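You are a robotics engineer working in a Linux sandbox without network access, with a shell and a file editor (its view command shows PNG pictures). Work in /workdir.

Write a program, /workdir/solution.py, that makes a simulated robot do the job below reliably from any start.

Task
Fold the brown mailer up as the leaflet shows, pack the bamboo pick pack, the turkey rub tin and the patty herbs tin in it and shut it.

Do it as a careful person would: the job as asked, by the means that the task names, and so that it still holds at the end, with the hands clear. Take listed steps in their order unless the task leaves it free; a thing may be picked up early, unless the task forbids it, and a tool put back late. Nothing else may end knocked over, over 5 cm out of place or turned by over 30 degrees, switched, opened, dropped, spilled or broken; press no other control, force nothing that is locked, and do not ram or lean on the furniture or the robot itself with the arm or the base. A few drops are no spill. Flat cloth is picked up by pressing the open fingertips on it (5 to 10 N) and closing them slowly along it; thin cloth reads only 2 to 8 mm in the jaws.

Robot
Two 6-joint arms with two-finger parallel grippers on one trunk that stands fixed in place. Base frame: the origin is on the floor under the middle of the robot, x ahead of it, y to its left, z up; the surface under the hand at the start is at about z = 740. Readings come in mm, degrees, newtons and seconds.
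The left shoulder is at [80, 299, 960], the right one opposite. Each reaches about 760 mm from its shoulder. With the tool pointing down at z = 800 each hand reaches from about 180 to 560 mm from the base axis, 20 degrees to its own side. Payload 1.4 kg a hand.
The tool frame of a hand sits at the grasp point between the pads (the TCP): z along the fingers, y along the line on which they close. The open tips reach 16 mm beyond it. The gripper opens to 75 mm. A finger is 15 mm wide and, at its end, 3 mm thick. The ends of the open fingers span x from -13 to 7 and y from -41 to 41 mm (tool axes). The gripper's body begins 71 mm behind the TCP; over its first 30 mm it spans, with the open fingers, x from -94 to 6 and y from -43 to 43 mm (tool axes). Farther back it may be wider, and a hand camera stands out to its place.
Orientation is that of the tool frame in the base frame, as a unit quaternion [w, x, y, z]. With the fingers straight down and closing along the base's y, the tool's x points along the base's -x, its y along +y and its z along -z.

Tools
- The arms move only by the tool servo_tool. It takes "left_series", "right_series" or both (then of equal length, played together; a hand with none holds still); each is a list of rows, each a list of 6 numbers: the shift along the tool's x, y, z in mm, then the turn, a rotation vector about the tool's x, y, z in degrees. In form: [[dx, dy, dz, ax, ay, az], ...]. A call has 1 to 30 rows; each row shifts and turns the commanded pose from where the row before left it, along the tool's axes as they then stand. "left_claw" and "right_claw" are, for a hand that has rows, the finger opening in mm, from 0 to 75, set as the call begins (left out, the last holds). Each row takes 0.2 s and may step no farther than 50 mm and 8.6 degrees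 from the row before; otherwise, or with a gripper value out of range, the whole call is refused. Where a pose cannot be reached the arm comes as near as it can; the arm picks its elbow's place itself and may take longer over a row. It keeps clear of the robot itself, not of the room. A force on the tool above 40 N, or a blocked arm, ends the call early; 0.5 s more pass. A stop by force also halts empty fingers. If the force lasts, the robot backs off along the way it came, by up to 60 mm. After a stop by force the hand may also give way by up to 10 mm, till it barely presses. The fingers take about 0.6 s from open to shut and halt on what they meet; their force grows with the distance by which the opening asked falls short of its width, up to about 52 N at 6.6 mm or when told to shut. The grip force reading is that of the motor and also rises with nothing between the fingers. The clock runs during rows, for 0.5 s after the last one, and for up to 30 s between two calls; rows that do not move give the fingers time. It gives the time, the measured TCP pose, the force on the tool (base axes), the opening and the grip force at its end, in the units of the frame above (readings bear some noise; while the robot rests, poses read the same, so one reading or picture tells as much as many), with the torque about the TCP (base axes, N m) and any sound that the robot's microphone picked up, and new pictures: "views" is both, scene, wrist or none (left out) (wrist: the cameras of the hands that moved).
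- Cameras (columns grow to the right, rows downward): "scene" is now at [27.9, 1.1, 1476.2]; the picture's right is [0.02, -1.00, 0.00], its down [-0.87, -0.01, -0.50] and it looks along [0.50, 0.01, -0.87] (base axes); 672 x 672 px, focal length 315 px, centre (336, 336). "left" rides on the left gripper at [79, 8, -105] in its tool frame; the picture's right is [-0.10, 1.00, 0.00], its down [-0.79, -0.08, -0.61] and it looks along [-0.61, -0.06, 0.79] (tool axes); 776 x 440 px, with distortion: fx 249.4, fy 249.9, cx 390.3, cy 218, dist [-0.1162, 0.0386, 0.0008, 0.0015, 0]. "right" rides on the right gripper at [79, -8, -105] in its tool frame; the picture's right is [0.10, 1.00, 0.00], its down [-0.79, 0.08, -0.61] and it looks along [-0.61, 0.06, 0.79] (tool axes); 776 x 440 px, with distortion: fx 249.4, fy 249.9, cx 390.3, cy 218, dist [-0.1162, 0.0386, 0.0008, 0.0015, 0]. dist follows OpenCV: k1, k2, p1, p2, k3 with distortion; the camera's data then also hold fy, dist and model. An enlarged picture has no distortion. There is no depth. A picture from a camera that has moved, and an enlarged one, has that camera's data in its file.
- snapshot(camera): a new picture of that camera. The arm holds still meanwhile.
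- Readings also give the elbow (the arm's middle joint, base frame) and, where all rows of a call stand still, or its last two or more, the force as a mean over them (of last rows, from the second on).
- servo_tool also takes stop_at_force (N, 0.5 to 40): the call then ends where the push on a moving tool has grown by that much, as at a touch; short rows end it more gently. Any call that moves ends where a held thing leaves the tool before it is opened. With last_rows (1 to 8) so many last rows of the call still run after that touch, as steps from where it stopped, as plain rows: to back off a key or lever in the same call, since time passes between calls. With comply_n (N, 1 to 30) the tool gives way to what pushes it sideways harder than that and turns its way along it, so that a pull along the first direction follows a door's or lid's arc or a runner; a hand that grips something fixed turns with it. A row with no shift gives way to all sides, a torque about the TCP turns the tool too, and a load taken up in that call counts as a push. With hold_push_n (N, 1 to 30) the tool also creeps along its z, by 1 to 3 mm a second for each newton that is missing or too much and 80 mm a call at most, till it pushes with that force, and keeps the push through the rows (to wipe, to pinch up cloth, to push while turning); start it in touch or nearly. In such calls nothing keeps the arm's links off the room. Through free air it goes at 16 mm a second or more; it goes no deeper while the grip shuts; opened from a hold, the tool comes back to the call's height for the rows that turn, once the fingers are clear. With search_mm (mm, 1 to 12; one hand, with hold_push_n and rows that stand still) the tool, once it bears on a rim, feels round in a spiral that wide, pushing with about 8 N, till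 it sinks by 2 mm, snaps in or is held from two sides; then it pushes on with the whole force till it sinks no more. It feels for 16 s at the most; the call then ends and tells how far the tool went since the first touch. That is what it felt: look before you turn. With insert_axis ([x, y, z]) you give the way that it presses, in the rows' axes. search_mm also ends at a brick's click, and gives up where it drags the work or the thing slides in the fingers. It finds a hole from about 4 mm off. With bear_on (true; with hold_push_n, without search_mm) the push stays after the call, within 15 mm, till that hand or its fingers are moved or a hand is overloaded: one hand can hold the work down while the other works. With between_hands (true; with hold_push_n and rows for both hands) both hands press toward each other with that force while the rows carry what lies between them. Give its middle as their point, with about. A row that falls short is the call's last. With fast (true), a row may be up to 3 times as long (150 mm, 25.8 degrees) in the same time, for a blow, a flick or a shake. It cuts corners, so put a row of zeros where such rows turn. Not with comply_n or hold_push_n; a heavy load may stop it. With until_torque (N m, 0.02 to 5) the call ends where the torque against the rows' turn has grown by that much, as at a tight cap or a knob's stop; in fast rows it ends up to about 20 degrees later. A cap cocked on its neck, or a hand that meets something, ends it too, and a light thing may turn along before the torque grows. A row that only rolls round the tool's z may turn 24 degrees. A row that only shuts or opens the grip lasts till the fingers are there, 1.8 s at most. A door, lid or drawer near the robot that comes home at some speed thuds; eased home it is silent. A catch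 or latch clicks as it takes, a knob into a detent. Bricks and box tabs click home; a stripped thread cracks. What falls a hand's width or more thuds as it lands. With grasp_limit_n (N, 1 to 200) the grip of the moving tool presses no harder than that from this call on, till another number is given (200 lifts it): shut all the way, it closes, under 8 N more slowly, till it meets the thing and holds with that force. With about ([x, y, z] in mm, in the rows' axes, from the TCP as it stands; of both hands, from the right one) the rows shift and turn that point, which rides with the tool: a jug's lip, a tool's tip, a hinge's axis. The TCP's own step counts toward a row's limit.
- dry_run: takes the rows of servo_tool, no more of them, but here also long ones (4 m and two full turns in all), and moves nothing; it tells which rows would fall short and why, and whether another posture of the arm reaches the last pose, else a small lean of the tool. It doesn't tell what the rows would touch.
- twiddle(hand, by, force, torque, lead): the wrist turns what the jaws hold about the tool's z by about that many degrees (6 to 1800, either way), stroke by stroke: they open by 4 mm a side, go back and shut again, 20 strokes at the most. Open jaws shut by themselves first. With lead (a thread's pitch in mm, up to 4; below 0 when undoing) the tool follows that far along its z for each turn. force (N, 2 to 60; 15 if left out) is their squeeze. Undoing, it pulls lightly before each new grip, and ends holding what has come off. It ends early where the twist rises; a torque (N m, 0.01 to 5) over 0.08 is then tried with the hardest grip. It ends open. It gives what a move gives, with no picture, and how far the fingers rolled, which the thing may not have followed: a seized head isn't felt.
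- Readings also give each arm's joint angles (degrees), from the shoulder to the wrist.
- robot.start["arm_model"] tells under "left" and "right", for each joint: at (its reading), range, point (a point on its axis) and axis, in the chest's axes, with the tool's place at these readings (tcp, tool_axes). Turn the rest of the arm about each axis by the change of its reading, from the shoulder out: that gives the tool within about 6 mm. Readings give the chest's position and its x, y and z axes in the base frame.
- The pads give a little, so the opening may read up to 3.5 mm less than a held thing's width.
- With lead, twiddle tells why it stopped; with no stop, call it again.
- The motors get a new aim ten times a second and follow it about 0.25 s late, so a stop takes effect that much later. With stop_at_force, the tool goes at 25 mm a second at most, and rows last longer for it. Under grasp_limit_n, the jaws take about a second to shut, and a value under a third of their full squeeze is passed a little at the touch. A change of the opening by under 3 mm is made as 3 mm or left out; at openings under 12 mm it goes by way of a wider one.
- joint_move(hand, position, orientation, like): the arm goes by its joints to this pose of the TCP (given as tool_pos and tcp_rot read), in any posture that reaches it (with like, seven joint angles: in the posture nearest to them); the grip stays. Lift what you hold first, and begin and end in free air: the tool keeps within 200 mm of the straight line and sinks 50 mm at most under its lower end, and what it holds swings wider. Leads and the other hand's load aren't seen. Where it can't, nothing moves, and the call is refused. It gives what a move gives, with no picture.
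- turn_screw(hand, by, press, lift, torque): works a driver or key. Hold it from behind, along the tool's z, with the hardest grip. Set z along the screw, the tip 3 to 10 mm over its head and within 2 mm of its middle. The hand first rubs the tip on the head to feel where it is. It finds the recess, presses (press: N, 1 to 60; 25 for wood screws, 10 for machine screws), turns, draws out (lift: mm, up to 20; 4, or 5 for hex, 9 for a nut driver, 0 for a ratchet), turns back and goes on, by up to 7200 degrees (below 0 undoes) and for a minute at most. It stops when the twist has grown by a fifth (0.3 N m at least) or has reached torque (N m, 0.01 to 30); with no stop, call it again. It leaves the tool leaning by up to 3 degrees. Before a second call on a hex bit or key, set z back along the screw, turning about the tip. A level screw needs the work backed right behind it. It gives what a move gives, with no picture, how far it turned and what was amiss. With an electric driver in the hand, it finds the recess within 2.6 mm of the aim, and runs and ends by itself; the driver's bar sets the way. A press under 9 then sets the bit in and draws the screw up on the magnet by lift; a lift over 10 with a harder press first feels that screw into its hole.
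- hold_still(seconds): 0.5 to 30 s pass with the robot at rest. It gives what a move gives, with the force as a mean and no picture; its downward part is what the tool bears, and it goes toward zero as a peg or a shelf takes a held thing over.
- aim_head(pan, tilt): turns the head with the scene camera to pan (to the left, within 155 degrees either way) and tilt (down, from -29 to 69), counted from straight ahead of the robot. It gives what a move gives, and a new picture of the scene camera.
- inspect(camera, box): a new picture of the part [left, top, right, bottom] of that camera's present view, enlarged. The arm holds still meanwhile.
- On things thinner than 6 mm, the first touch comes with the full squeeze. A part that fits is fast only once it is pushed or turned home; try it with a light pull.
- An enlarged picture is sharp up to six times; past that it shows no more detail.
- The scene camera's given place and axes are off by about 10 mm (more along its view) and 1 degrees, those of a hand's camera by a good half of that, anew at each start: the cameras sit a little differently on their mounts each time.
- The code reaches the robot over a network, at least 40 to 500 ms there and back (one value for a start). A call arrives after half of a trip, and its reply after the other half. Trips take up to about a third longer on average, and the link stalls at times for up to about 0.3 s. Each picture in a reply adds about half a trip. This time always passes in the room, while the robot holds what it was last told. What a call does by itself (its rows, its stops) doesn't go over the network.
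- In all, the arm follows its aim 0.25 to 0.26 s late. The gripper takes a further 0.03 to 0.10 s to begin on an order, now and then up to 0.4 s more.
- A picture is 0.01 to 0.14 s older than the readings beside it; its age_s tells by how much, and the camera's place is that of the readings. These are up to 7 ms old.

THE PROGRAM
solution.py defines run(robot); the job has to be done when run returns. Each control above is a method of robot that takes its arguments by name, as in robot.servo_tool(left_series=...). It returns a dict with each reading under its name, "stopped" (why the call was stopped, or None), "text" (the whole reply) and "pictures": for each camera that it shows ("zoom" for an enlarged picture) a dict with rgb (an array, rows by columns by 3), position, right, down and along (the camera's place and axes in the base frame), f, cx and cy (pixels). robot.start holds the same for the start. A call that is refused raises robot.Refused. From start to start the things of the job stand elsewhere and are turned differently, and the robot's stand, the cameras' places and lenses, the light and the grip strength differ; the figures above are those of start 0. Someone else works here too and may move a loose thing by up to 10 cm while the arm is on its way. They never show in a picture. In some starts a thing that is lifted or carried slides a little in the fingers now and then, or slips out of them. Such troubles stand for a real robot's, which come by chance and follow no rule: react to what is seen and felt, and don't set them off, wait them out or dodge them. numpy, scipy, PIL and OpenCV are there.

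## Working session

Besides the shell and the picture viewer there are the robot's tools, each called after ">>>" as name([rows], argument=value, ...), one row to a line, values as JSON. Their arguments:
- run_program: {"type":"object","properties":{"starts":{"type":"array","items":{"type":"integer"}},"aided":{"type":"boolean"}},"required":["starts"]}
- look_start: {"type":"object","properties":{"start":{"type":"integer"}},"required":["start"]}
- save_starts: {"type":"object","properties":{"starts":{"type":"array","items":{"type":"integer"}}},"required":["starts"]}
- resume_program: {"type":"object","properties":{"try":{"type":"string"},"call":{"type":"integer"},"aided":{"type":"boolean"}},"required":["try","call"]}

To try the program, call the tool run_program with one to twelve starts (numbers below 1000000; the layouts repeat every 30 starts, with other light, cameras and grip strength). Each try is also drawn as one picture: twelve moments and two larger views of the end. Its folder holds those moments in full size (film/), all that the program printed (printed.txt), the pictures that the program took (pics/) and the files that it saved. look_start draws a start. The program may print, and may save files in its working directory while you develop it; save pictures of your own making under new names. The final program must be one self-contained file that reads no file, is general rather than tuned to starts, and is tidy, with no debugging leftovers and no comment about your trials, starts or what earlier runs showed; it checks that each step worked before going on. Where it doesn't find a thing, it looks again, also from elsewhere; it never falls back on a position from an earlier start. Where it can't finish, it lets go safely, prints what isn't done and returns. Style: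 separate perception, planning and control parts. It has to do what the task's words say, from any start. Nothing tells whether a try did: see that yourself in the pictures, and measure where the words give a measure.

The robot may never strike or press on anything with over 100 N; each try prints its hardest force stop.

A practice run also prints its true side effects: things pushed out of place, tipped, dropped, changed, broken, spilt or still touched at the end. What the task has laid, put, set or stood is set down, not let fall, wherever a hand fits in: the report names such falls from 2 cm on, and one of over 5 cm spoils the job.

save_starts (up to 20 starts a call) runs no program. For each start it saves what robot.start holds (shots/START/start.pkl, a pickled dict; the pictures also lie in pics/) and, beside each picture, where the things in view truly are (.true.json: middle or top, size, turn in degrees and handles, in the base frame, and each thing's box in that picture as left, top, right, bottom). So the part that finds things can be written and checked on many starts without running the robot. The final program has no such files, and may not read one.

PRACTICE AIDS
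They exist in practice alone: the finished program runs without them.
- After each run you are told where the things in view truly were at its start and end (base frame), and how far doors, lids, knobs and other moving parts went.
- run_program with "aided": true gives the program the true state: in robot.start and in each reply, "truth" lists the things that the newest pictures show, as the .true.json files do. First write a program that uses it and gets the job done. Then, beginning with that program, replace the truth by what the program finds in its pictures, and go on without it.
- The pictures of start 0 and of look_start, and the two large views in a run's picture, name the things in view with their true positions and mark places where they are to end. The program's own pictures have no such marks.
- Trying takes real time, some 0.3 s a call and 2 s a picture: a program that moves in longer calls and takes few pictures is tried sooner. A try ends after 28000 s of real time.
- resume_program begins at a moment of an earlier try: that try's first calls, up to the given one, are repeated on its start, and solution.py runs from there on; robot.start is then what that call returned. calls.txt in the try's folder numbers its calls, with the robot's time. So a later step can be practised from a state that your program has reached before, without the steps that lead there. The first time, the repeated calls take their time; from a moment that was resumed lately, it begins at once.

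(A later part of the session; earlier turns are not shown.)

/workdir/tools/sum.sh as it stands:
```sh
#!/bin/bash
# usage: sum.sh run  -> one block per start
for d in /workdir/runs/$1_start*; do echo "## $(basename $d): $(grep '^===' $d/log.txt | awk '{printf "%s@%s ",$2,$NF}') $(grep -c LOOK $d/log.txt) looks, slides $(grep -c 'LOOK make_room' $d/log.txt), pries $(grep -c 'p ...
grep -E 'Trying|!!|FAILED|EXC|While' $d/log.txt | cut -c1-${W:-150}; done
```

>>> run_program(starts=[31,33,34,36,37,40], aided=true)

```text
start 31: the program ran to its end; ended at 942 s after 556 calls; force stops 0; side effects: none; picture: runs/064_start31/film.png
truly, at the start (base frame, mm): brown mailer middle [469.0, -163.0, 741.0], turned -22.0 degrees; bamboo pick pack middle [327.0, -425.0, 749.0], turned -45.0 degrees; brown mailer inside top [470.0, -159.0, 743.0], turned -22.0 degrees; turkey rub tin middle [429.0, 238.0, 750.0], turned 101.0 degrees; patty herbs tin middle [297.0, 198.0, 750.0], turned -27.0 degrees; brown mailer front wall middle [436.0, -244.0, 741.0], turned to 0.0 degrees (shut 90.0, open 0.0); brown mailer left front ear middle [325.0, -199.0, 741.0], turned to -0.0 degrees (shut 90.0, open 0.0); brown mailer left inner wall middle [284.0, -89.0, 741.0], turned to 0.0 degrees (shut 90.0, open 0.0); brown mailer left back ear middle [390.0, -38.0, 741.0], turned to 0.0 degrees (shut 90.0, open 0.0); brown mailer left wall top middle [316.0, -102.0, 741.0], turned to 0.0 degrees (shut 90.0, open 0.0); brown mailer left lid wing middle [432.0, 40.0, 741.0], turned to 0.0 degrees (shut 90.0, open 0.0); brown mailer left outer wall middle [348.0, -115.0, 741.0], turned to -0.0 degrees (shut 90.0, open 0.0); brown mailer right front ear middle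 [548.0, -288.0, 741.0], turned to -0.0 degrees (shut 90.0, open 0.0); brown mailer right outer wall middle [590.0, -211.0, 741.0], turned to -0.0 degrees (shut 90.0, open 0.0); brown mailer back wall middle [502.0, -81.0, 741.0], turned to -0.0 degrees (shut 90.0, open 0.0); brown mailer right wall top middle [622.0, -224.0, 741.0], turned to 0.0 degrees (shut 90.0, open 0.0)
truly, at the end (base frame, mm): brown mailer middle [458.0, 30.0, 798.0], turned -88.0 degrees; brown mailer inside top [456.0, 30.0, 802.0], turned -88.0 degrees; patty herbs tin middle [436.0, 60.0, 773.0], turned -91.0 degrees; brown mailer left wall top middle [391.0, 124.0, 799.0], turned to 80.7 degrees (shut 90.0, open 0.0); brown mailer left outer wall middle [423.0, 128.0, 798.0], turned to 89.6 degrees (shut 90.0, open 0.0); brown mailer left inner wall middle [422.0, 121.0, 798.0], turned to 98.5 degrees (shut 90.0, open 0.0); brown mailer left lid wing middle [417.0, 111.0, 799.0], turned to 102.9 degrees (shut 90.0, open 0.0); brown mailer right wall top middle [397.0, -67.0, 799.0], turned to 80.5 degrees (shut 90.0, open 0.0); brown mailer right outer wall middle [429.0, -69.0, 798.0], turned to 89.6 degrees (shut 90.0, open 0.0); brown mailer right inner wall middle [427.0, -62.0, 798.0], turned to 98.7 degrees (shut 90.0, open 0.0); brown mailer back wall middle [427.0, 29.0, 854.0], turned to 91.0 degrees (shut 90.0, open 0.0); brown mailer lid middle [397.0, 29.0, 799.0], turned to 91.2 degrees (shut 90.0, open 0.0)
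truly, parts that move: brown mailer front wall turns from 90 (shut) to 0 (open) degrees: 0 at the start, 0 to 91.2 on the way, 89.4 at the end; brown mailer left front ear turns from 90 (shut) to 0 (open) degrees: -0 at the start, -0 to 164.8 on the way, 89.5 at the end; brown mailer left inner wall turns from 90 (shut) to 0 (open) degrees: 0 at the start, 0 to 108.1 on the way, 98.5 at the end; brown mailer left back ear turns from 90 (shut) to 0 (open) degrees: 0 at the start, -49.2 to 161.4 on the way, 89.5 at the end; brown mailer left wall top turns from 90 (shut) to 0 (open) degrees: 0 at the start, 0 to 98.1 on the way, 80.7 at the end; brown mailer left lid wing turns from 90 (shut) to 0 (open) degrees: 0 at the start, -15.4 to 172 on the way, 102.9 at the end; brown mailer left outer wall turns from 90 (shut) to 0 (open) degrees: -0 at the start, -0 to 90.4 on the way, 89.6 at the end; brown mailer right front ear turns from 90 (shut) to 0 (open) degrees: -0 at the start, -0 to 161.2 on the way, 89.5 at the end
FAILED 12 shut the lid

start 33: the program ran to its end; ended at 703 s after 463 calls; force stops 0; side effects: none; picture: runs/064_start33/film.png
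truly, at the start (base frame, mm): brown mailer middle [429.0, 49.0, 741.0], turned -105.0 degrees; bamboo pick pack middle [516.0, -296.0, 749.0], turned -5.0 degrees; brown mailer inside top [433.0, 48.0, 743.0], turned -105.0 degrees; turkey rub tin middle [603.0, 217.0, 750.0], turned -145.0 degrees; patty herbs tin middle [389.0, 363.0, 750.0], turned 18.0 degrees; brown mailer right front ear middle [315.0, -45.0, 741.0], turned to -0.0 degrees (shut 90.0, open 0.0); brown mailer right wall top middle [388.0, -111.0, 741.0], turned to 0.0 degrees (shut 90.0, open 0.0); brown mailer right inner wall middle [379.0, -144.0, 741.0], turned to 0.0 degrees (shut 90.0, open 0.0); brown mailer right outer wall middle [397.0, -77.0, 741.0], turned to -0.0 degrees (shut 90.0, open 0.0); brown mailer right back ear middle [483.0, -89.0, 741.0], turned to 0.0 degrees (shut 90.0, open 0.0); brown mailer front wall middle [344.0, 71.0, 741.0], turned to 0.0 degrees (shut 90.0, open 0.0); brown mailer back wall middle [515.0, 27.0, 741.0], turned to -0.0 degrees (shut 90.0, open 0.0); brown mailer right lid wing middle [571.0, -102.0, 741.0], turned to 0.0 degrees (shut 90.0, open 0.0); brown mailer left front ear middle [375.0, 187.0, 741.0], turned to -0.0 degrees (shut 90.0, open 0.0); brown mailer lid middle [598.0, 5.0, 741.0], turned to -0.0 degrees (shut 90.0, open 0.0); brown mailer left outer wall middle [462.0, 175.0, 741.0], turned to -0.0 degrees (shut 90.0, open 0.0)
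truly, at the end (base frame, mm): brown mailer right wall top middle [475.0, -111.0, 805.0], turned to 80.9 degrees (shut 90.0, open 0.0); brown mailer left wall top middle [479.0, 80.0, 805.0], turned to 81.0 degrees (shut 90.0, open 0.0); brown mailer right outer wall middle [475.0, -114.0, 773.0], turned to 89.6 degrees (shut 90.0, open 0.0); brown mailer left outer wall middle [479.0, 83.0, 773.0], turned to 89.6 degrees (shut 90.0, open 0.0); brown mailer right inner wall middle [475.0, -107.0, 775.0], turned to 98.4 degrees (shut 90.0, open 0.0); brown mailer left inner wall middle [479.0, 76.0, 775.0], turned to 98.2 degrees (shut 90.0, open 0.0); brown mailer left lid wing middle [480.0, 66.0, 780.0], turned to 102.8 degrees (shut 90.0, open 0.0)
truly, parts that move: brown mailer right front ear turns from 90 (shut) to 0 (open) degrees: -0 at the start, -0 to 163.6 on the way, 89.5 at the end; brown mailer right wall top turns from 90 (shut) to 0 (open) degrees: 0 at the start, 0 to 98.1 on the way, 80.9 at the end; brown mailer right inner wall turns from 90 (shut) to 0 (open) degrees: 0 at the start, 0 to 110.4 on the way, 98.4 at the end; brown mailer right outer wall turns from 90 (shut) to 0 (open) degrees: -0 at the start, -0 to 90.4 on the way, 89.6 at the end; brown mailer right back ear turns from 90 (shut) to 0 (open) degrees: 0 at the start, -49.1 to 162.8 on the way, 89.5 at the end; brown mailer front wall turns from 90 (shut) to 0 (open) degrees: 0 at the start, 0 to 90.3 on the way, 89.2 at the end; brown mailer back wall turns from 90 (shut) to 0 (open) degrees: -0 at the start, -0 to 154.1 on the way, 91.1 at the end; brown mailer right lid wing turns from 90 (shut) to 0 (open) degrees: 0 at the start, 0 to 172 on the way, 103.3 at the end

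start 34: the program ran to its end; ended at 802 s after 501 calls; force stops 0; side effects: none; picture: runs/064_start34/film.png
truly, at the start (base frame, mm): brown mailer middle [499.0, -43.0, 741.0], turned 150.0 degrees; bamboo pick pack middle [439.0, -454.0, 749.0], turned -17.0 degrees; brown mailer inside top [497.0, -46.0, 743.0], turned 150.0 degrees; turkey rub tin middle [436.0, 249.0, 750.0], turned -65.0 degrees; patty herbs tin middle [341.0, 241.0, 750.0], turned -113.0 degrees; brown mailer right lid wing middle [315.0, -138.0, 741.0], turned to 0.0 degrees (shut 90.0, open 0.0); brown mailer lid middle [411.0, -193.0, 741.0], turned to -0.0 degrees (shut 90.0, open 0.0); brown mailer tuck flap middle [369.0, -265.0, 741.0], turned to -0.0 degrees (shut 90.0, open 0.0); brown mailer back wall middle [454.0, -119.0, 741.0], turned to -0.0 degrees (shut 90.0, open 0.0); brown mailer right back ear middle [352.0, -57.0, 741.0], turned to 0.0 degrees (shut 90.0, open 0.0); brown mailer right inner wall middle [327.0, 58.0, 741.0], turned to 0.0 degrees (shut 90.0, open 0.0); brown mailer right wall top middle [357.0, 40.0, 741.0], turned to 0.0 degrees (shut 90.0, open 0.0); brown mailer left lid wing middle [506.0, -250.0, 741.0], turned to 0.0 degrees (shut 90.0, open 0.0); brown mailer right outer wall middle [387.0, 23.0, 741.0], turned to -0.0 degrees (shut 90.0, open 0.0); brown mailer left back ear middle [559.0, -178.0, 741.0], turned to 0.0 degrees (shut 90.0, open 0.0); brown mailer right front ear middle [439.0, 92.0, 741.0], turned to -0.0 degrees (shut 90.0, open 0.0)
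truly, at the end (base frame, mm): brown mailer right wall top middle [476.0, -96.0, 805.0], turned to 80.5 degrees (shut 90.0, open 0.0); brown mailer left wall top middle [469.0, 94.0, 805.0], turned to 80.0 degrees (shut 90.0, open 0.0); brown mailer right outer wall middle [476.0, -99.0, 773.0], turned to 89.6 degrees (shut 90.0, open 0.0); brown mailer right inner wall middle [476.0, -92.0, 775.0], turned to 98.7 degrees (shut 90.0, open 0.0); brown mailer left outer wall middle [469.0, 98.0, 773.0], turned to 89.6 degrees (shut 90.0, open 0.0); brown mailer right lid wing middle [477.0, -82.0, 780.0], turned to 103.3 degrees (shut 90.0, open 0.0); brown mailer left inner wall middle [469.0, 91.0, 775.0], turned to 99.3 degrees (shut 90.0, open 0.0); brown mailer left lid wing middle [471.0, 81.0, 780.0], turned to 102.9 degrees (shut 90.0, open 0.0)
truly, parts that move: brown mailer right lid wing turns from 90 (shut) to 0 (open) degrees: 0 at the start, 0 to 172 on the way, 103.3 at the end; brown mailer lid turns from 90 (shut) to 0 (open) degrees: -0 at the start, -36.6 to 91.4 on the way, 91.4 at the end; brown mailer tuck flap turns from 90 (shut) to 0 (open) degrees: -0 at the start, -0.4 to 115.2 on the way, 88.2 at the end; brown mailer back wall turns from 90 (shut) to 0 (open) degrees: -0 at the start, -0 to 156.5 on the way, 91 at the end; brown mailer right back ear turns from 90 (shut) to 0 (open) degrees: 0 at the start, -57.2 to 162.3 on the way, 89.5 at the end; brown mailer right inner wall turns from 90 (shut) to 0 (open) degrees: 0 at the start, 0 to 108.3 on the way, 98.7 at the end; brown mailer right wall top turns from 90 (shut) to 0 (open) degrees: 0 at the start, 0 to 94.1 on the way, 80.5 at the end; brown mailer left lid wing turns from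 90 (shut) to 0 (open) degrees: 0 at the start, -14.1 to 172 on the way, 102.9 at the end

start 36: the program ran to its end; ended at 797 s after 533 calls; force stops 0; side effects: none; picture: runs/064_start36/film.png
truly, at the start (base frame, mm): brown mailer middle [406.0, -168.0, 741.0], turned -100.0 degrees; bamboo pick pack middle [498.0, -500.0, 749.0], turned -166.0 degrees; brown mailer inside top [410.0, -168.0, 743.0], turned -100.0 degrees; turkey rub tin middle [397.0, 121.0, 750.0], turned 66.0 degrees; patty herbs tin middle [530.0, 182.0, 750.0], turned 107.0 degrees; brown mailer right front ear middle [299.0, -270.0, 741.0], turned to -0.0 degrees (shut 90.0, open 0.0); brown mailer front wall middle [320.0, -152.0, 741.0], turned to 0.0 degrees (shut 90.0, open 0.0); brown mailer right outer wall middle [382.0, -296.0, 741.0], turned to -0.0 degrees (shut 90.0, open 0.0); brown mailer right wall top middle [376.0, -330.0, 741.0], turned to 0.0 degrees (shut 90.0, open 0.0); brown mailer right inner wall middle [370.0, -364.0, 741.0], turned to 0.0 degrees (shut 90.0, open 0.0); brown mailer right back ear middle [469.0, -301.0, 741.0], turned to 0.0 degrees (shut 90.0, open 0.0); brown mailer back wall middle [493.0, -184.0, 741.0], turned to -0.0 degrees (shut 90.0, open 0.0); brown mailer left front ear middle [342.0, -34.0, 741.0], turned to -0.0 degrees (shut 90.0, open 0.0); brown mailer left outer wall middle [429.0, -40.0, 741.0], turned to -0.0 degrees (shut 90.0, open 0.0); brown mailer right lid wing middle [558.0, -308.0, 741.0], turned to 0.0 degrees (shut 90.0, open 0.0); brown mailer left wall top middle [436.0, -5.0, 741.0], turned to 0.0 degrees (shut 90.0, open 0.0)
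truly, at the end (base frame, mm): brown mailer middle [485.0, -3.0, 741.0], turned -91.0 degrees; brown mailer right wall top middle [483.0, -98.0, 805.0], turned to 80.7 degrees (shut 90.0, open 0.0); brown mailer left wall top middle [488.0, 93.0, 805.0], turned to 81.3 degrees (shut 90.0, open 0.0); brown mailer right outer wall middle [483.0, -101.0, 773.0], turned to 89.6 degrees (shut 90.0, open 0.0); brown mailer right inner wall middle [483.0, -94.0, 775.0], turned to 98.6 degrees (shut 90.0, open 0.0); brown mailer left outer wall middle [488.0, 96.0, 773.0], turned to 89.6 degrees (shut 90.0, open 0.0); brown mailer right lid wing middle [485.0, -84.0, 780.0], turned to 103.3 degrees (shut 90.0, open 0.0); brown mailer left inner wall middle [488.0, 89.0, 775.0], turned to 97.9 degrees (shut 90.0, open 0.0); brown mailer left lid wing middle [488.0, 79.0, 780.0], turned to 102.7 degrees (shut 90.0, open 0.0)
truly, parts that move: brown mailer right front ear turns from 90 (shut) to 0 (open) degrees: -0 at the start, -0 to 162.5 on the way, 89.5 at the end; brown mailer front wall turns from 90 (shut) to 0 (open) degrees: 0 at the start, 0 to 91.1 on the way, 89.3 at the end; brown mailer right outer wall turns from 90 (shut) to 0 (open) degrees: -0 at the start, -0 to 90.4 on the way, 89.6 at the end; brown mailer right wall top turns from 90 (shut) to 0 (open) degrees: 0 at the start, 0 to 98.1 on the way, 80.7 at the end; brown mailer right inner wall turns from 90 (shut) to 0 (open) degrees: 0 at the start, 0 to 108.1 on the way, 98.6 at the end; brown mailer right back ear turns from 90 (shut) to 0 (open) degrees: 0 at the start, -47.1 to 163.5 on the way, 89.5 at the end; brown mailer back wall turns from 90 (shut) to 0 (open) degrees: -0 at the start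, -0 to 153.5 on the way, 91 at the end; brown mailer left front ear turns from 90 (shut) to 0 (open) degrees: -0 at the start, -0 to 164.7 on the way, 89.5 at the end

start 37: the program ran to its end; ended at 1038 s after 770 calls; force stops 1, the hardest at 40 N; side effects: none; picture: runs/064_start37/film.png
truly, at the start (base frame, mm): brown mailer middle [335.0, -148.0, 741.0], turned -92.0 degrees; bamboo pick pack middle [462.0, -415.0, 749.0], turned 144.0 degrees; brown mailer inside top [339.0, -148.0, 743.0], turned -92.0 degrees; turkey rub tin middle [324.0, 147.0, 750.0], turned 25.0 degrees; patty herbs tin middle [423.0, 174.0, 750.0], turned -139.0 degrees; brown mailer left inner wall middle [342.0, 51.0, 741.0], turned to 0.0 degrees (shut 90.0, open 0.0); brown mailer right outer wall middle [331.0, -278.0, 741.0], turned to -0.0 degrees (shut 90.0, open 0.0); brown mailer right wall top middle [330.0, -313.0, 741.0], turned to 0.0 degrees (shut 90.0, open 0.0); brown mailer right back ear middle [418.0, -271.0, 741.0], turned to 0.0 degrees (shut 90.0, open 0.0); brown mailer left wall top middle [341.0, 17.0, 741.0], turned to 0.0 degrees (shut 90.0, open 0.0); brown mailer right inner wall middle [329.0, -347.0, 741.0], turned to 0.0 degrees (shut 90.0, open 0.0); brown mailer left outer wall middle [340.0, -18.0, 741.0], turned to -0.0 degrees (shut 90.0, open 0.0); brown mailer left front ear middle [253.0, -25.0, 741.0], turned to -0.0 degrees (shut 90.0, open 0.0); brown mailer right front ear middle [245.0, -265.0, 741.0], turned to -0.0 degrees (shut 90.0, open 0.0); brown mailer right lid wing middle [507.0, -264.0, 741.0], turned to 0.0 degrees (shut 90.0, open 0.0); brown mailer left back ear middle [426.0, -31.0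, 741.0], turned to 0.0 degrees (shut 90.0, open 0.0)
truly, at the end (base frame, mm): brown mailer middle [471.0, -17.0, 741.0], turned -95.0 degrees; brown mailer right wall top middle [464.0, -112.0, 805.0], turned to 79.7 degrees (shut 90.0, open 0.0); brown mailer right outer wall middle [463.0, -115.0, 773.0], turned to 89.6 degrees (shut 90.0, open 0.0); brown mailer right inner wall middle [464.0, -108.0, 775.0], turned to 99.6 degrees (shut 90.0, open 0.0); brown mailer right lid wing middle [466.0, -99.0, 780.0], turned to 103.3 degrees (shut 90.0, open 0.0); brown mailer left wall top middle [479.0, 78.0, 805.0], turned to 80.9 degrees (shut 90.0, open 0.0); brown mailer left outer wall middle [479.0, 81.0, 773.0], turned to 89.6 degrees (shut 90.0, open 0.0); brown mailer left inner wall middle [479.0, 74.0, 775.0], turned to 98.4 degrees (shut 90.0, open 0.0); brown mailer left lid wing middle [479.0, 65.0, 779.0], turned to 102.3 degrees (shut 90.0, open 0.0)
truly, parts that move: brown mailer left inner wall turns from 90 (shut) to 0 (open) degrees: 0 at the start, 0 to 107.9 on the way, 98.4 at the end; brown mailer right outer wall turns from 90 (shut) to 0 (open) degrees: -0 at the start, -0 to 90.4 on the way, 89.6 at the end; brown mailer right wall top turns from 90 (shut) to 0 (open) degrees: 0 at the start, -0.3 to 90.7 on the way, 79.7 at the end; brown mailer right back ear turns from 90 (shut) to 0 (open) degrees: 0 at the start, -59.1 to 149.5 on the way, 89.5 at the end; brown mailer left wall top turns from 90 (shut) to 0 (open) degrees: 0 at the start, -0.2 to 98 on the way, 80.9 at the end; brown mailer right inner wall turns from 90 (shut) to 0 (open) degrees: 0 at the start, 0 to 104.3 on the way, 99.6 at the end; brown mailer left outer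 wall turns from 90 (shut) to 0 (open) degrees: -0 at the start, -0 to 90.4 on the way, 89.6 at the end; brown mailer left front ear turns from 90 (shut) to 0 (open) degrees: -0 at the start, -0 to 166.8 on the way, 89.5 at the end

start 40: the program ran to its end; ended at 772 s after 521 calls; force stops 0; side effects: none; picture: runs/064_start40/film.png
truly, at the start (base frame, mm): brown mailer middle [369.0, 30.0, 741.0], turned -144.0 degrees; bamboo pick pack middle [417.0, -372.0, 749.0], turned 156.0 degrees; brown mailer inside top [372.0, 27.0, 743.0], turned -144.0 degrees; turkey rub tin middle [456.0, 281.0, 750.0], turned -32.0 degrees; patty herbs tin middle [331.0, 307.0, 750.0], turned 52.0 degrees; brown mailer right back ear middle [323.0, -111.0, 741.0], turned to 0.0 degrees (shut 90.0, open 0.0); brown mailer right outer wall middle [264.0, -46.0, 741.0], turned to -0.0 degrees (shut 90.0, open 0.0); brown mailer right wall top middle [236.0, -67.0, 741.0], turned to -0.0 degrees (shut 90.0, open 0.0); brown mailer left front ear middle [415.0, 171.0, 741.0], turned to -0.0 degrees (shut 90.0, open 0.0); brown mailer right lid wing middle [383.0, -176.0, 741.0], turned to 0.0 degrees (shut 90.0, open 0.0); brown mailer right inner wall middle [208.0, -87.0, 741.0], turned to -0.0 degrees (shut 90.0, open 0.0); brown mailer back wall middle [421.0, -41.0, 741.0], turned to -0.0 degrees (shut 90.0, open 0.0); brown mailer lid middle [472.0, -111.0, 741.0], turned to -0.0 degrees (shut 90.0, open 0.0); brown mailer right front ear middle [221.0, 30.0, 741.0], turned to -0.0 degrees (shut 90.0, open 0.0); brown mailer front wall middle [318.0, 101.0, 741.0], turned to 0.0 degrees (shut 90.0, open 0.0); brown mailer left outer wall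 middle [474.0, 106.0, 741.0], turned to -0.0 degrees (shut 90.0, open 0.0)
truly, at the end (base frame, mm): brown mailer right wall top middle [474.0, -101.0, 805.0], turned to 80.3 degrees (shut 90.0, open 0.0); brown mailer left wall top middle [480.0, 89.0, 805.0], turned to 80.9 degrees (shut 90.0, open 0.0); brown mailer right outer wall middle [473.0, -104.0, 773.0], turned to 89.6 degrees (shut 90.0, open 0.0); brown mailer left outer wall middle [480.0, 93.0, 773.0], turned to 89.6 degrees (shut 90.0, open 0.0); brown mailer right inner wall middle [474.0, -97.0, 775.0], turned to 99.0 degrees (shut 90.0, open 0.0); brown mailer left inner wall middle [480.0, 86.0, 775.0], turned to 98.4 degrees (shut 90.0, open 0.0); brown mailer right lid wing middle [475.0, -87.0, 780.0], turned to 103.3 degrees (shut 90.0, open 0.0); brown mailer left lid wing middle [480.0, 76.0, 780.0], turned to 102.7 degrees (shut 90.0, open 0.0)
truly, parts that move: brown mailer right back ear turns from 90 (shut) to 0 (open) degrees: 0 at the start, -46.9 to 160.8 on the way, 89.5 at the end; brown mailer right outer wall turns from 90 (shut) to 0 (open) degrees: -0 at the start, -0 to 90.4 on the way, 89.6 at the end; brown mailer right wall top turns from 90 (shut) to 0 (open) degrees: -0 at the start, -0 to 97.5 on the way, 80.3 at the end; brown mailer left front ear turns from 90 (shut) to 0 (open) degrees: -0 at the start, -0 to 165.8 on the way, 89.5 at the end; brown mailer right lid wing turns from 90 (shut) to 0 (open) degrees: 0 at the start, 0 to 172 on the way, 103.3 at the end; brown mailer right inner wall turns from 90 (shut) to 0 (open) degrees: -0 at the start, -0 to 105.4 on the way, 99 at the end; brown mailer back wall turns from 90 (shut) to 0 (open) degrees: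 -0 at the start, -0 to 153.4 on the way, 91.1 at the end; brown mailer lid turns from 90 (shut) to 0 (open) degrees: -0 at the start, -33.2 to 91.3 on the way, 91.3 at the end
```

```bash
cd /workdir; tools/sum.sh 064; sed -n '/=== 12/,$p' runs/064_start31/log.txt | cut -c1-210
```

```text
## 064_start31: 0@0 1@31 2@36 3@98 4@133 5@214 6@231 7@263 8@296 9@331 10@365 11@424 12@451  52 looks, slides 3, pries 3 
  !! 381 servo_tool stopped in row 7 (left hand): the held thing left the tool; the commanded pose is now the measured one []
Trying to pack the turkey rub tin: a move was cut short (stopped in row 7 (left hand): the held thing left the tool; the commanded pose is now the mea
Trying to shut the lid: the lid doesn't stay shut
  !! 550 servo_tool stopped in row 8 (right hand): the held thing left the tool; the commanded pose is now the measured one []
Trying to shut the lid: a move was cut short (stopped in row 8 (right hand): the held thing left the tool; the commanded pose is now the measured one)
FAILED 12 shut the lid
## 064_start33: 0@0 1@31 2@36 3@70 4@103 5@183 6@200 7@231 8@264 9@298 10@334 11@363 12@392  42 looks, slides 1, pries 11 END call 463
## 064_start34: 0@0 1@31 2@36 3@103 4@136 5@218 6@235 7@266 8@300 9@335 10@372 11@401 12@431  45 looks, slides 4, pries 12 END call 501
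## 064_start36: 0@0 1@54 2@59 3@125 4@158 5@250 6@267 7@299 8@332 9@367 10@400 11@430 12@461  44 looks, slides 2, pries 18 END call 533
Trying to calibrate the cameras: a hand camera did not see the mailer
## 064_start37: 0@0 1@31 2@36 3@81 4@116 5@424 6@441 7@533 8@566 9@602 10@641 11@670 12@699  74 looks, slides 2, pries 14 END call 770
  !! 165 servo_tool None [('right', "row 3 (row 3: the arm would meet the robot's body; short by 7.0 mm and 1.0 degrees)")]
Trying to fold the back and front walls: a move was cut short (right hand out of reach, approached as far as the arm can)
  !! 172 servo_tool None [('right', "row 2 (row 2: the arm would meet the robot's body; short by 18.0 mm and 0.0 degrees)")]
While letting go: a move was cut short (right hand out of reach, approached as far as the arm can)
  !! 378 servo_tool stopped in row 3 (left hand): the force on the tool passed its limit at 40 N (the readings are from after the stop); the commanded
Trying to fold the right ears: the right back ear doesn't stay in
## 064_start40: 0@0 1@35 2@40 3@106 4@141 5@212 6@229 7@261 8@294 9@329 10@366 11@423 12@450  46 looks, slides 3, pries 6 END call 521
  !! 380 servo_tool stopped in row 6 (left hand): the held thing left the tool; the commanded pose is now the measured one []
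Trying to pack the turkey rub tin: a move was cut short (stopped in row 6 (left hand): the held thing left the tool; the commanded pose is now the mea
=== 12 shut the lid call 451
452 set_box_free>park:1804  l<0,2,1|-0,-0,-1|62.3> r<0,1,-1|-0,-0,1|0.0> [420,-1,-90] r+80 fe+90 r-81 o+90 w-3 fe-90 i+99 o-90 be+90 i-99
455 LOOK shut>set_box_free:2261 [419.5  -7.2] -90.9  F91 B90 L-13 T-5 | off 0 a0.92  t=782 real=1304
456 clamp_lid>stand_by:1807  l<-1,-0,-0|0,0,-0|62.3> [420,-1,-90] w-3 r-81 o-90 fe-90 i-99 be-90 L-14 F90 B89 r+80
457 shut>clamp_lid:2375  l<-1,1,1|1,0,-0|55.4> [420,-1,-90] w-3 r-81 be-90 o-90 i-99 L-14 fe-90 B89 F90
458 clamp_lid>settle:1706  l<-0,1,-0|1,0,-0|55.4> 
461 LOOK shut>clamp_lid:2377 [419.3  -7. ] -91.0  F91 B89 L-13 | off 1 a0.92  t=790 real=1313
462 shut>clamp_lid:2379  l<-1,0,-0|0,-0,-0|55.4> [420,-2,-90] w-3 L-14 r-81 be-90 i-99 o-90 B89 fe-90 F90
463 clamp_lid>pinch:1873  l<1,1,1|0,-0,-0|2.0> [424,-3,-90] w-4 L-12 r-81 be-90 i-99 o-90 B90 fe-90 F90
464 shut>clamp_lid:2382  l<0,-1,-1|0,0,-5|2.0> [425,-3,-90] w-4 r-81 L10 be-90 i-99 o-90 fe-90 B91 F90 r+80
467 LOOK shut>clamp_lid:2384 [423.5  -8.9] -91.1  F91 B91 L11 | off 5 a0.91  t=799 real=1333
468 shut>stand_by:1807  r<-1,-1,-1|1,-0,1|0.0> [425,-3,-90] w-3 r-81 L10 be-90 i-99 o-90 fe-90 B91 F90
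469 shut>fold_wing:2392  r<-1,-1,-2|1,-0,1|75.1> [425,-3,-90] w-3 r-81 L10 be-90 i-99 o-90 fe-90 B91 r+80
470 shut>fold_wing:2393  r<-1,-0,-1|0,1,0|75.1> l<0,-1,-1|0,0,-5|2.0> [425,-3,-90] w-3 r-81 L10 be-90 i-99 o-90 fe-90 r+80 B91
471 shut>fold_wing:2394  r<-3,2,2|-0,1,1|75.1> l<2,-3,-1|3,-1,-6|2.0> [424,-4,-90] w+142 w-3 r-81 L10 r+80 be-90 i-99 o-90 be+90 i+99
472 shut>fold_wing:2396  r<-5,-9,-2|0,0,0|44.9> l<2,-1,-1|1,0,-5|2.0> [425,-4,-90] w+137 w-3 r+80 L10 r-81 be+90 i+99 be-90 o+90 i-99 o-90
473 fold_wing>pinch:1873  r<-5,-6,0|0,-0,-0|6.1> l<3,-3,-1|1,0,-5|2.0> [423,-4,-91] w+172 w-3 L10 r-81 r+80 be-90 be+90 i+99 i-99 o-90 o+90
474 shut>fold_wing:2399  r<-4,-7,-2|2,-0,-4|6.1> l<1,-4,1|1,1,-2|2.0> 
477 LOOK shut>fold_wing:2401 [421.2 -10.1] -91.8  F91 B92 L11 T-5 w+176 | off 4 a0.79 ERR w++4 t=816 real=1384
478 shut>let_go_of_lid:2406  l<-1,-0,1|1,0,-0|2.0> r<-3,-7,-3|2,-0,-5|6.1> 
479 shut>let_go_of_lid:2408  l<-0,0,1|0,0,-0|30.2> r<-3,-7,-2|2,0,-5|6.1> [423,-4,-91] w+172 w-2 L10 r+80 r-81 be+90 be-90 i+99 i-99 o+90 o-90
480 shut>let_go_of_lid:2409  l<2,2,-1|-1,-0,1|30.2> r<-3,-7,-2|2,0,-5|6.1> [423,-4,-91] w+172 w-2 L10 r+80 be+90 i+99 o+90 B91 r-81 fe+90
481 shut>fold_wing:2392  l<0,-1,-0|-0,-1,0|74.8> [423,-4,-91] w+172 L10 r+80 w-2 be+90 i+99 o+90 B91 fe+90 F90
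482 shut>fold_wing:2393  l<1,1,-0|0,1,0|74.8> r<-3,-7,-2|1,0,-5|6.1> [423,-4,-91] w+172 w-2 L10 r+80 be+90 i+99 o+90 B91 fe+90 r-81
483 shut>fold_wing:2394  l<3,5,4|1,1,0|74.8> r<-6,-10,-2|-1,-1,-5|6.1> [424,-4,-91] w+172 w-140 L10 r+80 r-81 be+90 i+99 o+90 be-90 i-99
484 shut>fold_wing:2396  l<4,-5,-2|0,0,0|44.9> r<-5,-8,-2|-0,0,-5|6.1> [425,-4,-92] w-135 w+172 r-81 L10 r+80 be-90 i-99 be+90 o-90 i+99 o+90
485 fold_wing>pinch:1873  l<3,-3,-2|1,1,1|5.8> r<-5,-9,-2|-0,1,-5|6.1> [422,-4,-91] w+172 w-172 L10 r-81 r+80 be-90 be+90 i-99 i+99 o-90 o+90
486 shut>fold_wing:2399  l<1,-4,-5|-1,0,-3|5.5> r<-6,-5,0|2,-0,-0|6.1> [421,-4,-91] w+172 w-172 r-81 L12 r+80 be-90 be+90 i-99 i+99 o-90 o+90
489 LOOK shut>fold_wing:2401 [419.8  -9.8] -91.7  F91 B92 L13 T-6 w+176 w-175 | off 2 a0.81 ERR w++4 t=835 real=1437
490 shut>lower_lid:2417  l<5,-6,-5|-1,1,-2|5.5> r<-4,-10,-4|-0,1,-3|6.1> [474,5,-81] w+172 w-172 r-81 r+80 i-99 i+99 o-90 o+90 L53 be-90 be+90
493 LOOK shut>lower_lid:2419 [472.5  -1.2] -82.3  F90 B92 L54 T-6 w+177 w-175 | off 8 a0.78 ERR w++5 t=841 real=1459
494 shut>let_go_of_lid:2406  l<1,-0,1|-0,0,-0|5.5> r<-5,-10,-5|-0,1,-5|6.1> 
495 shut>let_go_of_lid:2408  l<-0,-1,-2|-0,0,0|17.7> r<-5,-10,-5|-0,1,-5|6.1> [474,5,-81] w+172 w-156 r-81 r+80 i-99 o-90 i+99 o+90 be-90 L53 fe-90
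496 shut>let_go_of_lid:2409  l<1,0,-2|-1,-1,1|17.7> r<-6,-10,-4|-0,2,-5|6.1> [474,5,-81] w+172 r+80 r-81 w-103 i+99 o+90 L53 be+90 fe+90 o-90 i-99
499 LOOK shut:2463 [472.7  -1.3] -82.7  F91 B92 L55 T-7 w+177 w-104 | off 1 a0.82 ERR w++5 t=848 real=1478
500 tuck_in>push_through:1882  l<-1,-0,-2|-0,0,1|0.0> [475,6,-81] w+172 r+80 i+99 o+90 L53 be+90 fe+90 B91 F90 w-103
501 tuck_in>push_through:1883  l<-0,2,-1|-0,0,0|0.0> r<-5,-10,-4|-0,1,-5|6.1> [475,6,-82] w+172 r+80 i+99 o+90 L53 be+90 fe+90 B91 w-103 F90
502 tuck_in>push_through:1885  l<2,6,9|0,7,-2|0.0> r<-11,-13,-4|1,-7,-3|6.1> [479,7,-85] w+172 T115 r+80 i+99 L54 o+90 F90 be+90 fe+90 w-103 r-81
503 shut>tuck_in:2428  l<4,5,9|-0,7,0|0.0> r<-9,-10,-7|1,-8,-5|6.1> [480,3,-89] w+172 T115 r+80 i+99 F90 o+90 fe+90 be+90 L67 w-103 fe-90
504 shut>tuck_in:2431  l<-1,2,-0|-1,-1,1|0.0> r<-3,-4,-4|1,-0,-4|6.1> [480,3,-89] w+172 r+80 T104 i+99 o+90 F90 fe+90 be+90 L67 w-103 B91
507 LOOK shut>tuck_in:2432 [478.1  -4. ] -90.4  F88 B92 L67 T117 w+177 w-103 | off 20 a0.81 ERR w++5 T+12 t=862 real=1514
508 shut>press_lid_home:2437  l<1,-3,2|0,0,-3|0.0> r<-2,-3,-4|1,0,-3|6.1> [480,3,-90] w+172 r+80 T104 L67 i+99 o+90 fe+90 be+90 F90 w-103 r-81
509 press_lid_home>let_go:1814  r<-3,-1,1|1,-0,-1|6.1> 
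510 press_lid_home>let_go:1816  r<-2,-1,1|1,-0,-1|17.1> [480,3,-90] w+163 r+80 T104 L68 i+99 o+90 fe+90 be+90 F90 w-103 r-81
511 press_lid_home>let_go:1819  r<-1,-2,-2|0,-0,-0|17.1> [480,2,-90] T104 L68 r+80 w+104 o+90 fe+90 i+99 F90 be+90 w-103 r-81
512 press_lid_home>stand_by:1807  r<-1,1,-1|0,-0,1|17.1> [480,2,-90] T104 L68 F90 w-103 r-81 w+103 i-99 fe-90 r+80 B91 o-90
515 LOOK shut>press_lid_home:2442 [478.6  -3.9] -90.7  F88 B93 L65 T110 w+93 w-104 | off 1 a0.84 ERR T+7 w+-10 t=876 real=1547
516 shut>press_lid_home:2444  l<-2,1,16|2,3,-18|0.0> [479,3,-90] L82 T96 F90 w-103 r-81 fe-90 i-99 w+103 B90 o-90 r+80
517 shut>press_lid_home:2447  l<0,1,-3|-0,0,1|0.0> [479,3,-90] L82 T96 F90 w-103 r-81 w+103 r+80 fe-90 i-99 B90 o-90
518 press_lid_home>stand_by:1807  l<-3,1,-1|0,0,0|0.0> [479,3,-90] r+80 r-81 o+90 o-90 fe+90 fe-90 i+99 w+103 i-99 w-103 be+90
521 LOOK shut>press_lid_home:2449 [478.1  -3.8] -90.7  F87 B91 L81 T91 w+100 w-100 | off 1 a0.90  t=887 real=1565
522 press_lid_home>park:1804  l<-0,3,-0|-0,-0,-0|0.0> r<1,1,-2|-0,-0,2|17.1> [479,3,-90] fe+90 r+80 fe-90 r-81 o+90 i+99 w+103 o-90 w-103 i-99 be+90
Trying to shut the lid: the lid doesn't stay shut
523 let_go_of_all>park:1804  l<-0,3,-0|-0,-0,-0|0.0> 
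524 let_go_of_all>park:1804  r<1,1,-2|-0,-0,2|17.1> 
527 LOOK look_afresh:1750 [478.5  -3.9] -90.9  F87 B92 L94 T91 w+72 w-100 | off 1 a0.85 ERR w+-31 t=894 real=1576
528 look_afresh>stand_by:1807  l<-1,-0,-0|0,0,-0|0.0> [479,3,-90] r-81 o-90 fe-90 i-99 w-103 be-90 L82 T96 F90 B90 w+103
529 look_afresh>stand_by:1807  r<-1,0,-2|1,-0,1|17.1> [479,3,-90] r+80 r-81 o+90 fe+90 o-90 fe-90 i+99 w+103 i-99 w-103 be+90
532 LOOK look_afresh:1753 [478.2  -4. ] -90.8  F91 B92 L81 T91 w+76 w-100 | off 1 a0.93 ERR w+-28 t=904 real=1586
533 set_box_free>park:1804  l<-1,1,-2|0,0,1|0.0> r<1,1,-3|-0,0,3|17.1> [479,3,-90] fe+90 r+80 fe-90 r-81 o+90 i+99 w+103 o-90 i-99 w-103 be+90
536 LOOK shut>set_box_free:2261 [478.4  -4. ] -90.9  F91 B92 L81 T91 w+76 w-100 | off 0 a0.91 ERR w+-27 t=909 real=1593
539 LOOK set_box_free>hold_front_wall:2114 [478.3  -4. ] -90.9  F91 B92 L81 T92 w+76 w-100 | off 0 a0.91 ERR w+-27 t=909 real=1598
540 hold_front_wall>approach:1841  r<1,-1,-2|0,-0,1|44.9> [479,3,-90] r+80 w+103 fe+90 i+99 o+90 T96 L82 be+90 F90 B90 w-103
543 LOOK hold_front_wall>approach:1842 [477.9  -4.2] -91.0  F90 B91 L81 T91 w+76 w-100 | off 1 a0.91 ERR w+-27 T-5 t=917 real=1605
544 set_box_free>hold_front_wall:2116  r<-7,14,26|-3,1,-9|44.9> [493,27,-89] fe+90 r+80 w+103 i+99 o+90 F89 T88 be+90 L92 B91 w-103
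545 hold_front_wall>settle:1706  r<-7,14,25|-4,2,-13|44.7> 
546 hold_front_wall>settle:1706  r<-7,13,24|-6,2,-18|44.7> 
547 hold_front_wall>settle:1706  r<-7,12,23|-7,3,-23|44.7> 
548 hold_front_wall>pinch:1873  r<-11,21,24|-6,3,-21|1.7> [501,29,-88] fe+90 r+80 w+103 i+99 o+90 F90 T88 L92 be+90 B91 w-103
549 set_box_free>hold_front_wall:2126  r<-11,22,23|-7,4,-25|1.7> [501,30,-88] fe+90 r+80 w+103 i+99 o+90 F90 T88 L92 be+90 B91 w-103
  !! 550 servo_tool stopped in row 8 (right hand): the held thing left the tool; the commanded pose is now the measured one []
551 hold_front_wall>carry_to:2135  r<0,0,0|0,0,0|0.0> [458,30,-88 t89] r+80 fe+90 w+103 i+99 o+90 be+90 L91 T88 F89 B91 w-103
Trying to shut the lid: a move was cut short (stopped in row 8 (right hand): the held thing left the tool; the commanded pose is now the measured one)
552 let_go_of_all>park:1804  l<-1,1,-2|0,0,1|0.0> 
553 let_go_of_all>let_go:1814  r<0,0,0|0,0,0|0.0> 
554 let_go_of_all>let_go:1816  r<-0,1,0|-0,-0,-0|28.1> 
555 let_go_of_all>let_go:1819  r<1,-2,-5|0,0,2|28.1> [458,30,-88 t89] r+80 o+90 be+90 i+99 w+103 fe+90 L91 B91 T88 F89 w-103
556 let_go_of_all>park:1804  r<0,-0,2|-0,0,-2|28.1> [458,30,-88 t89] r-81 be-90 o-90 i-98 w-103 fe-90 r+80 be+90 o+90 i+99 w+103
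FAILED 12 shut the lid
```

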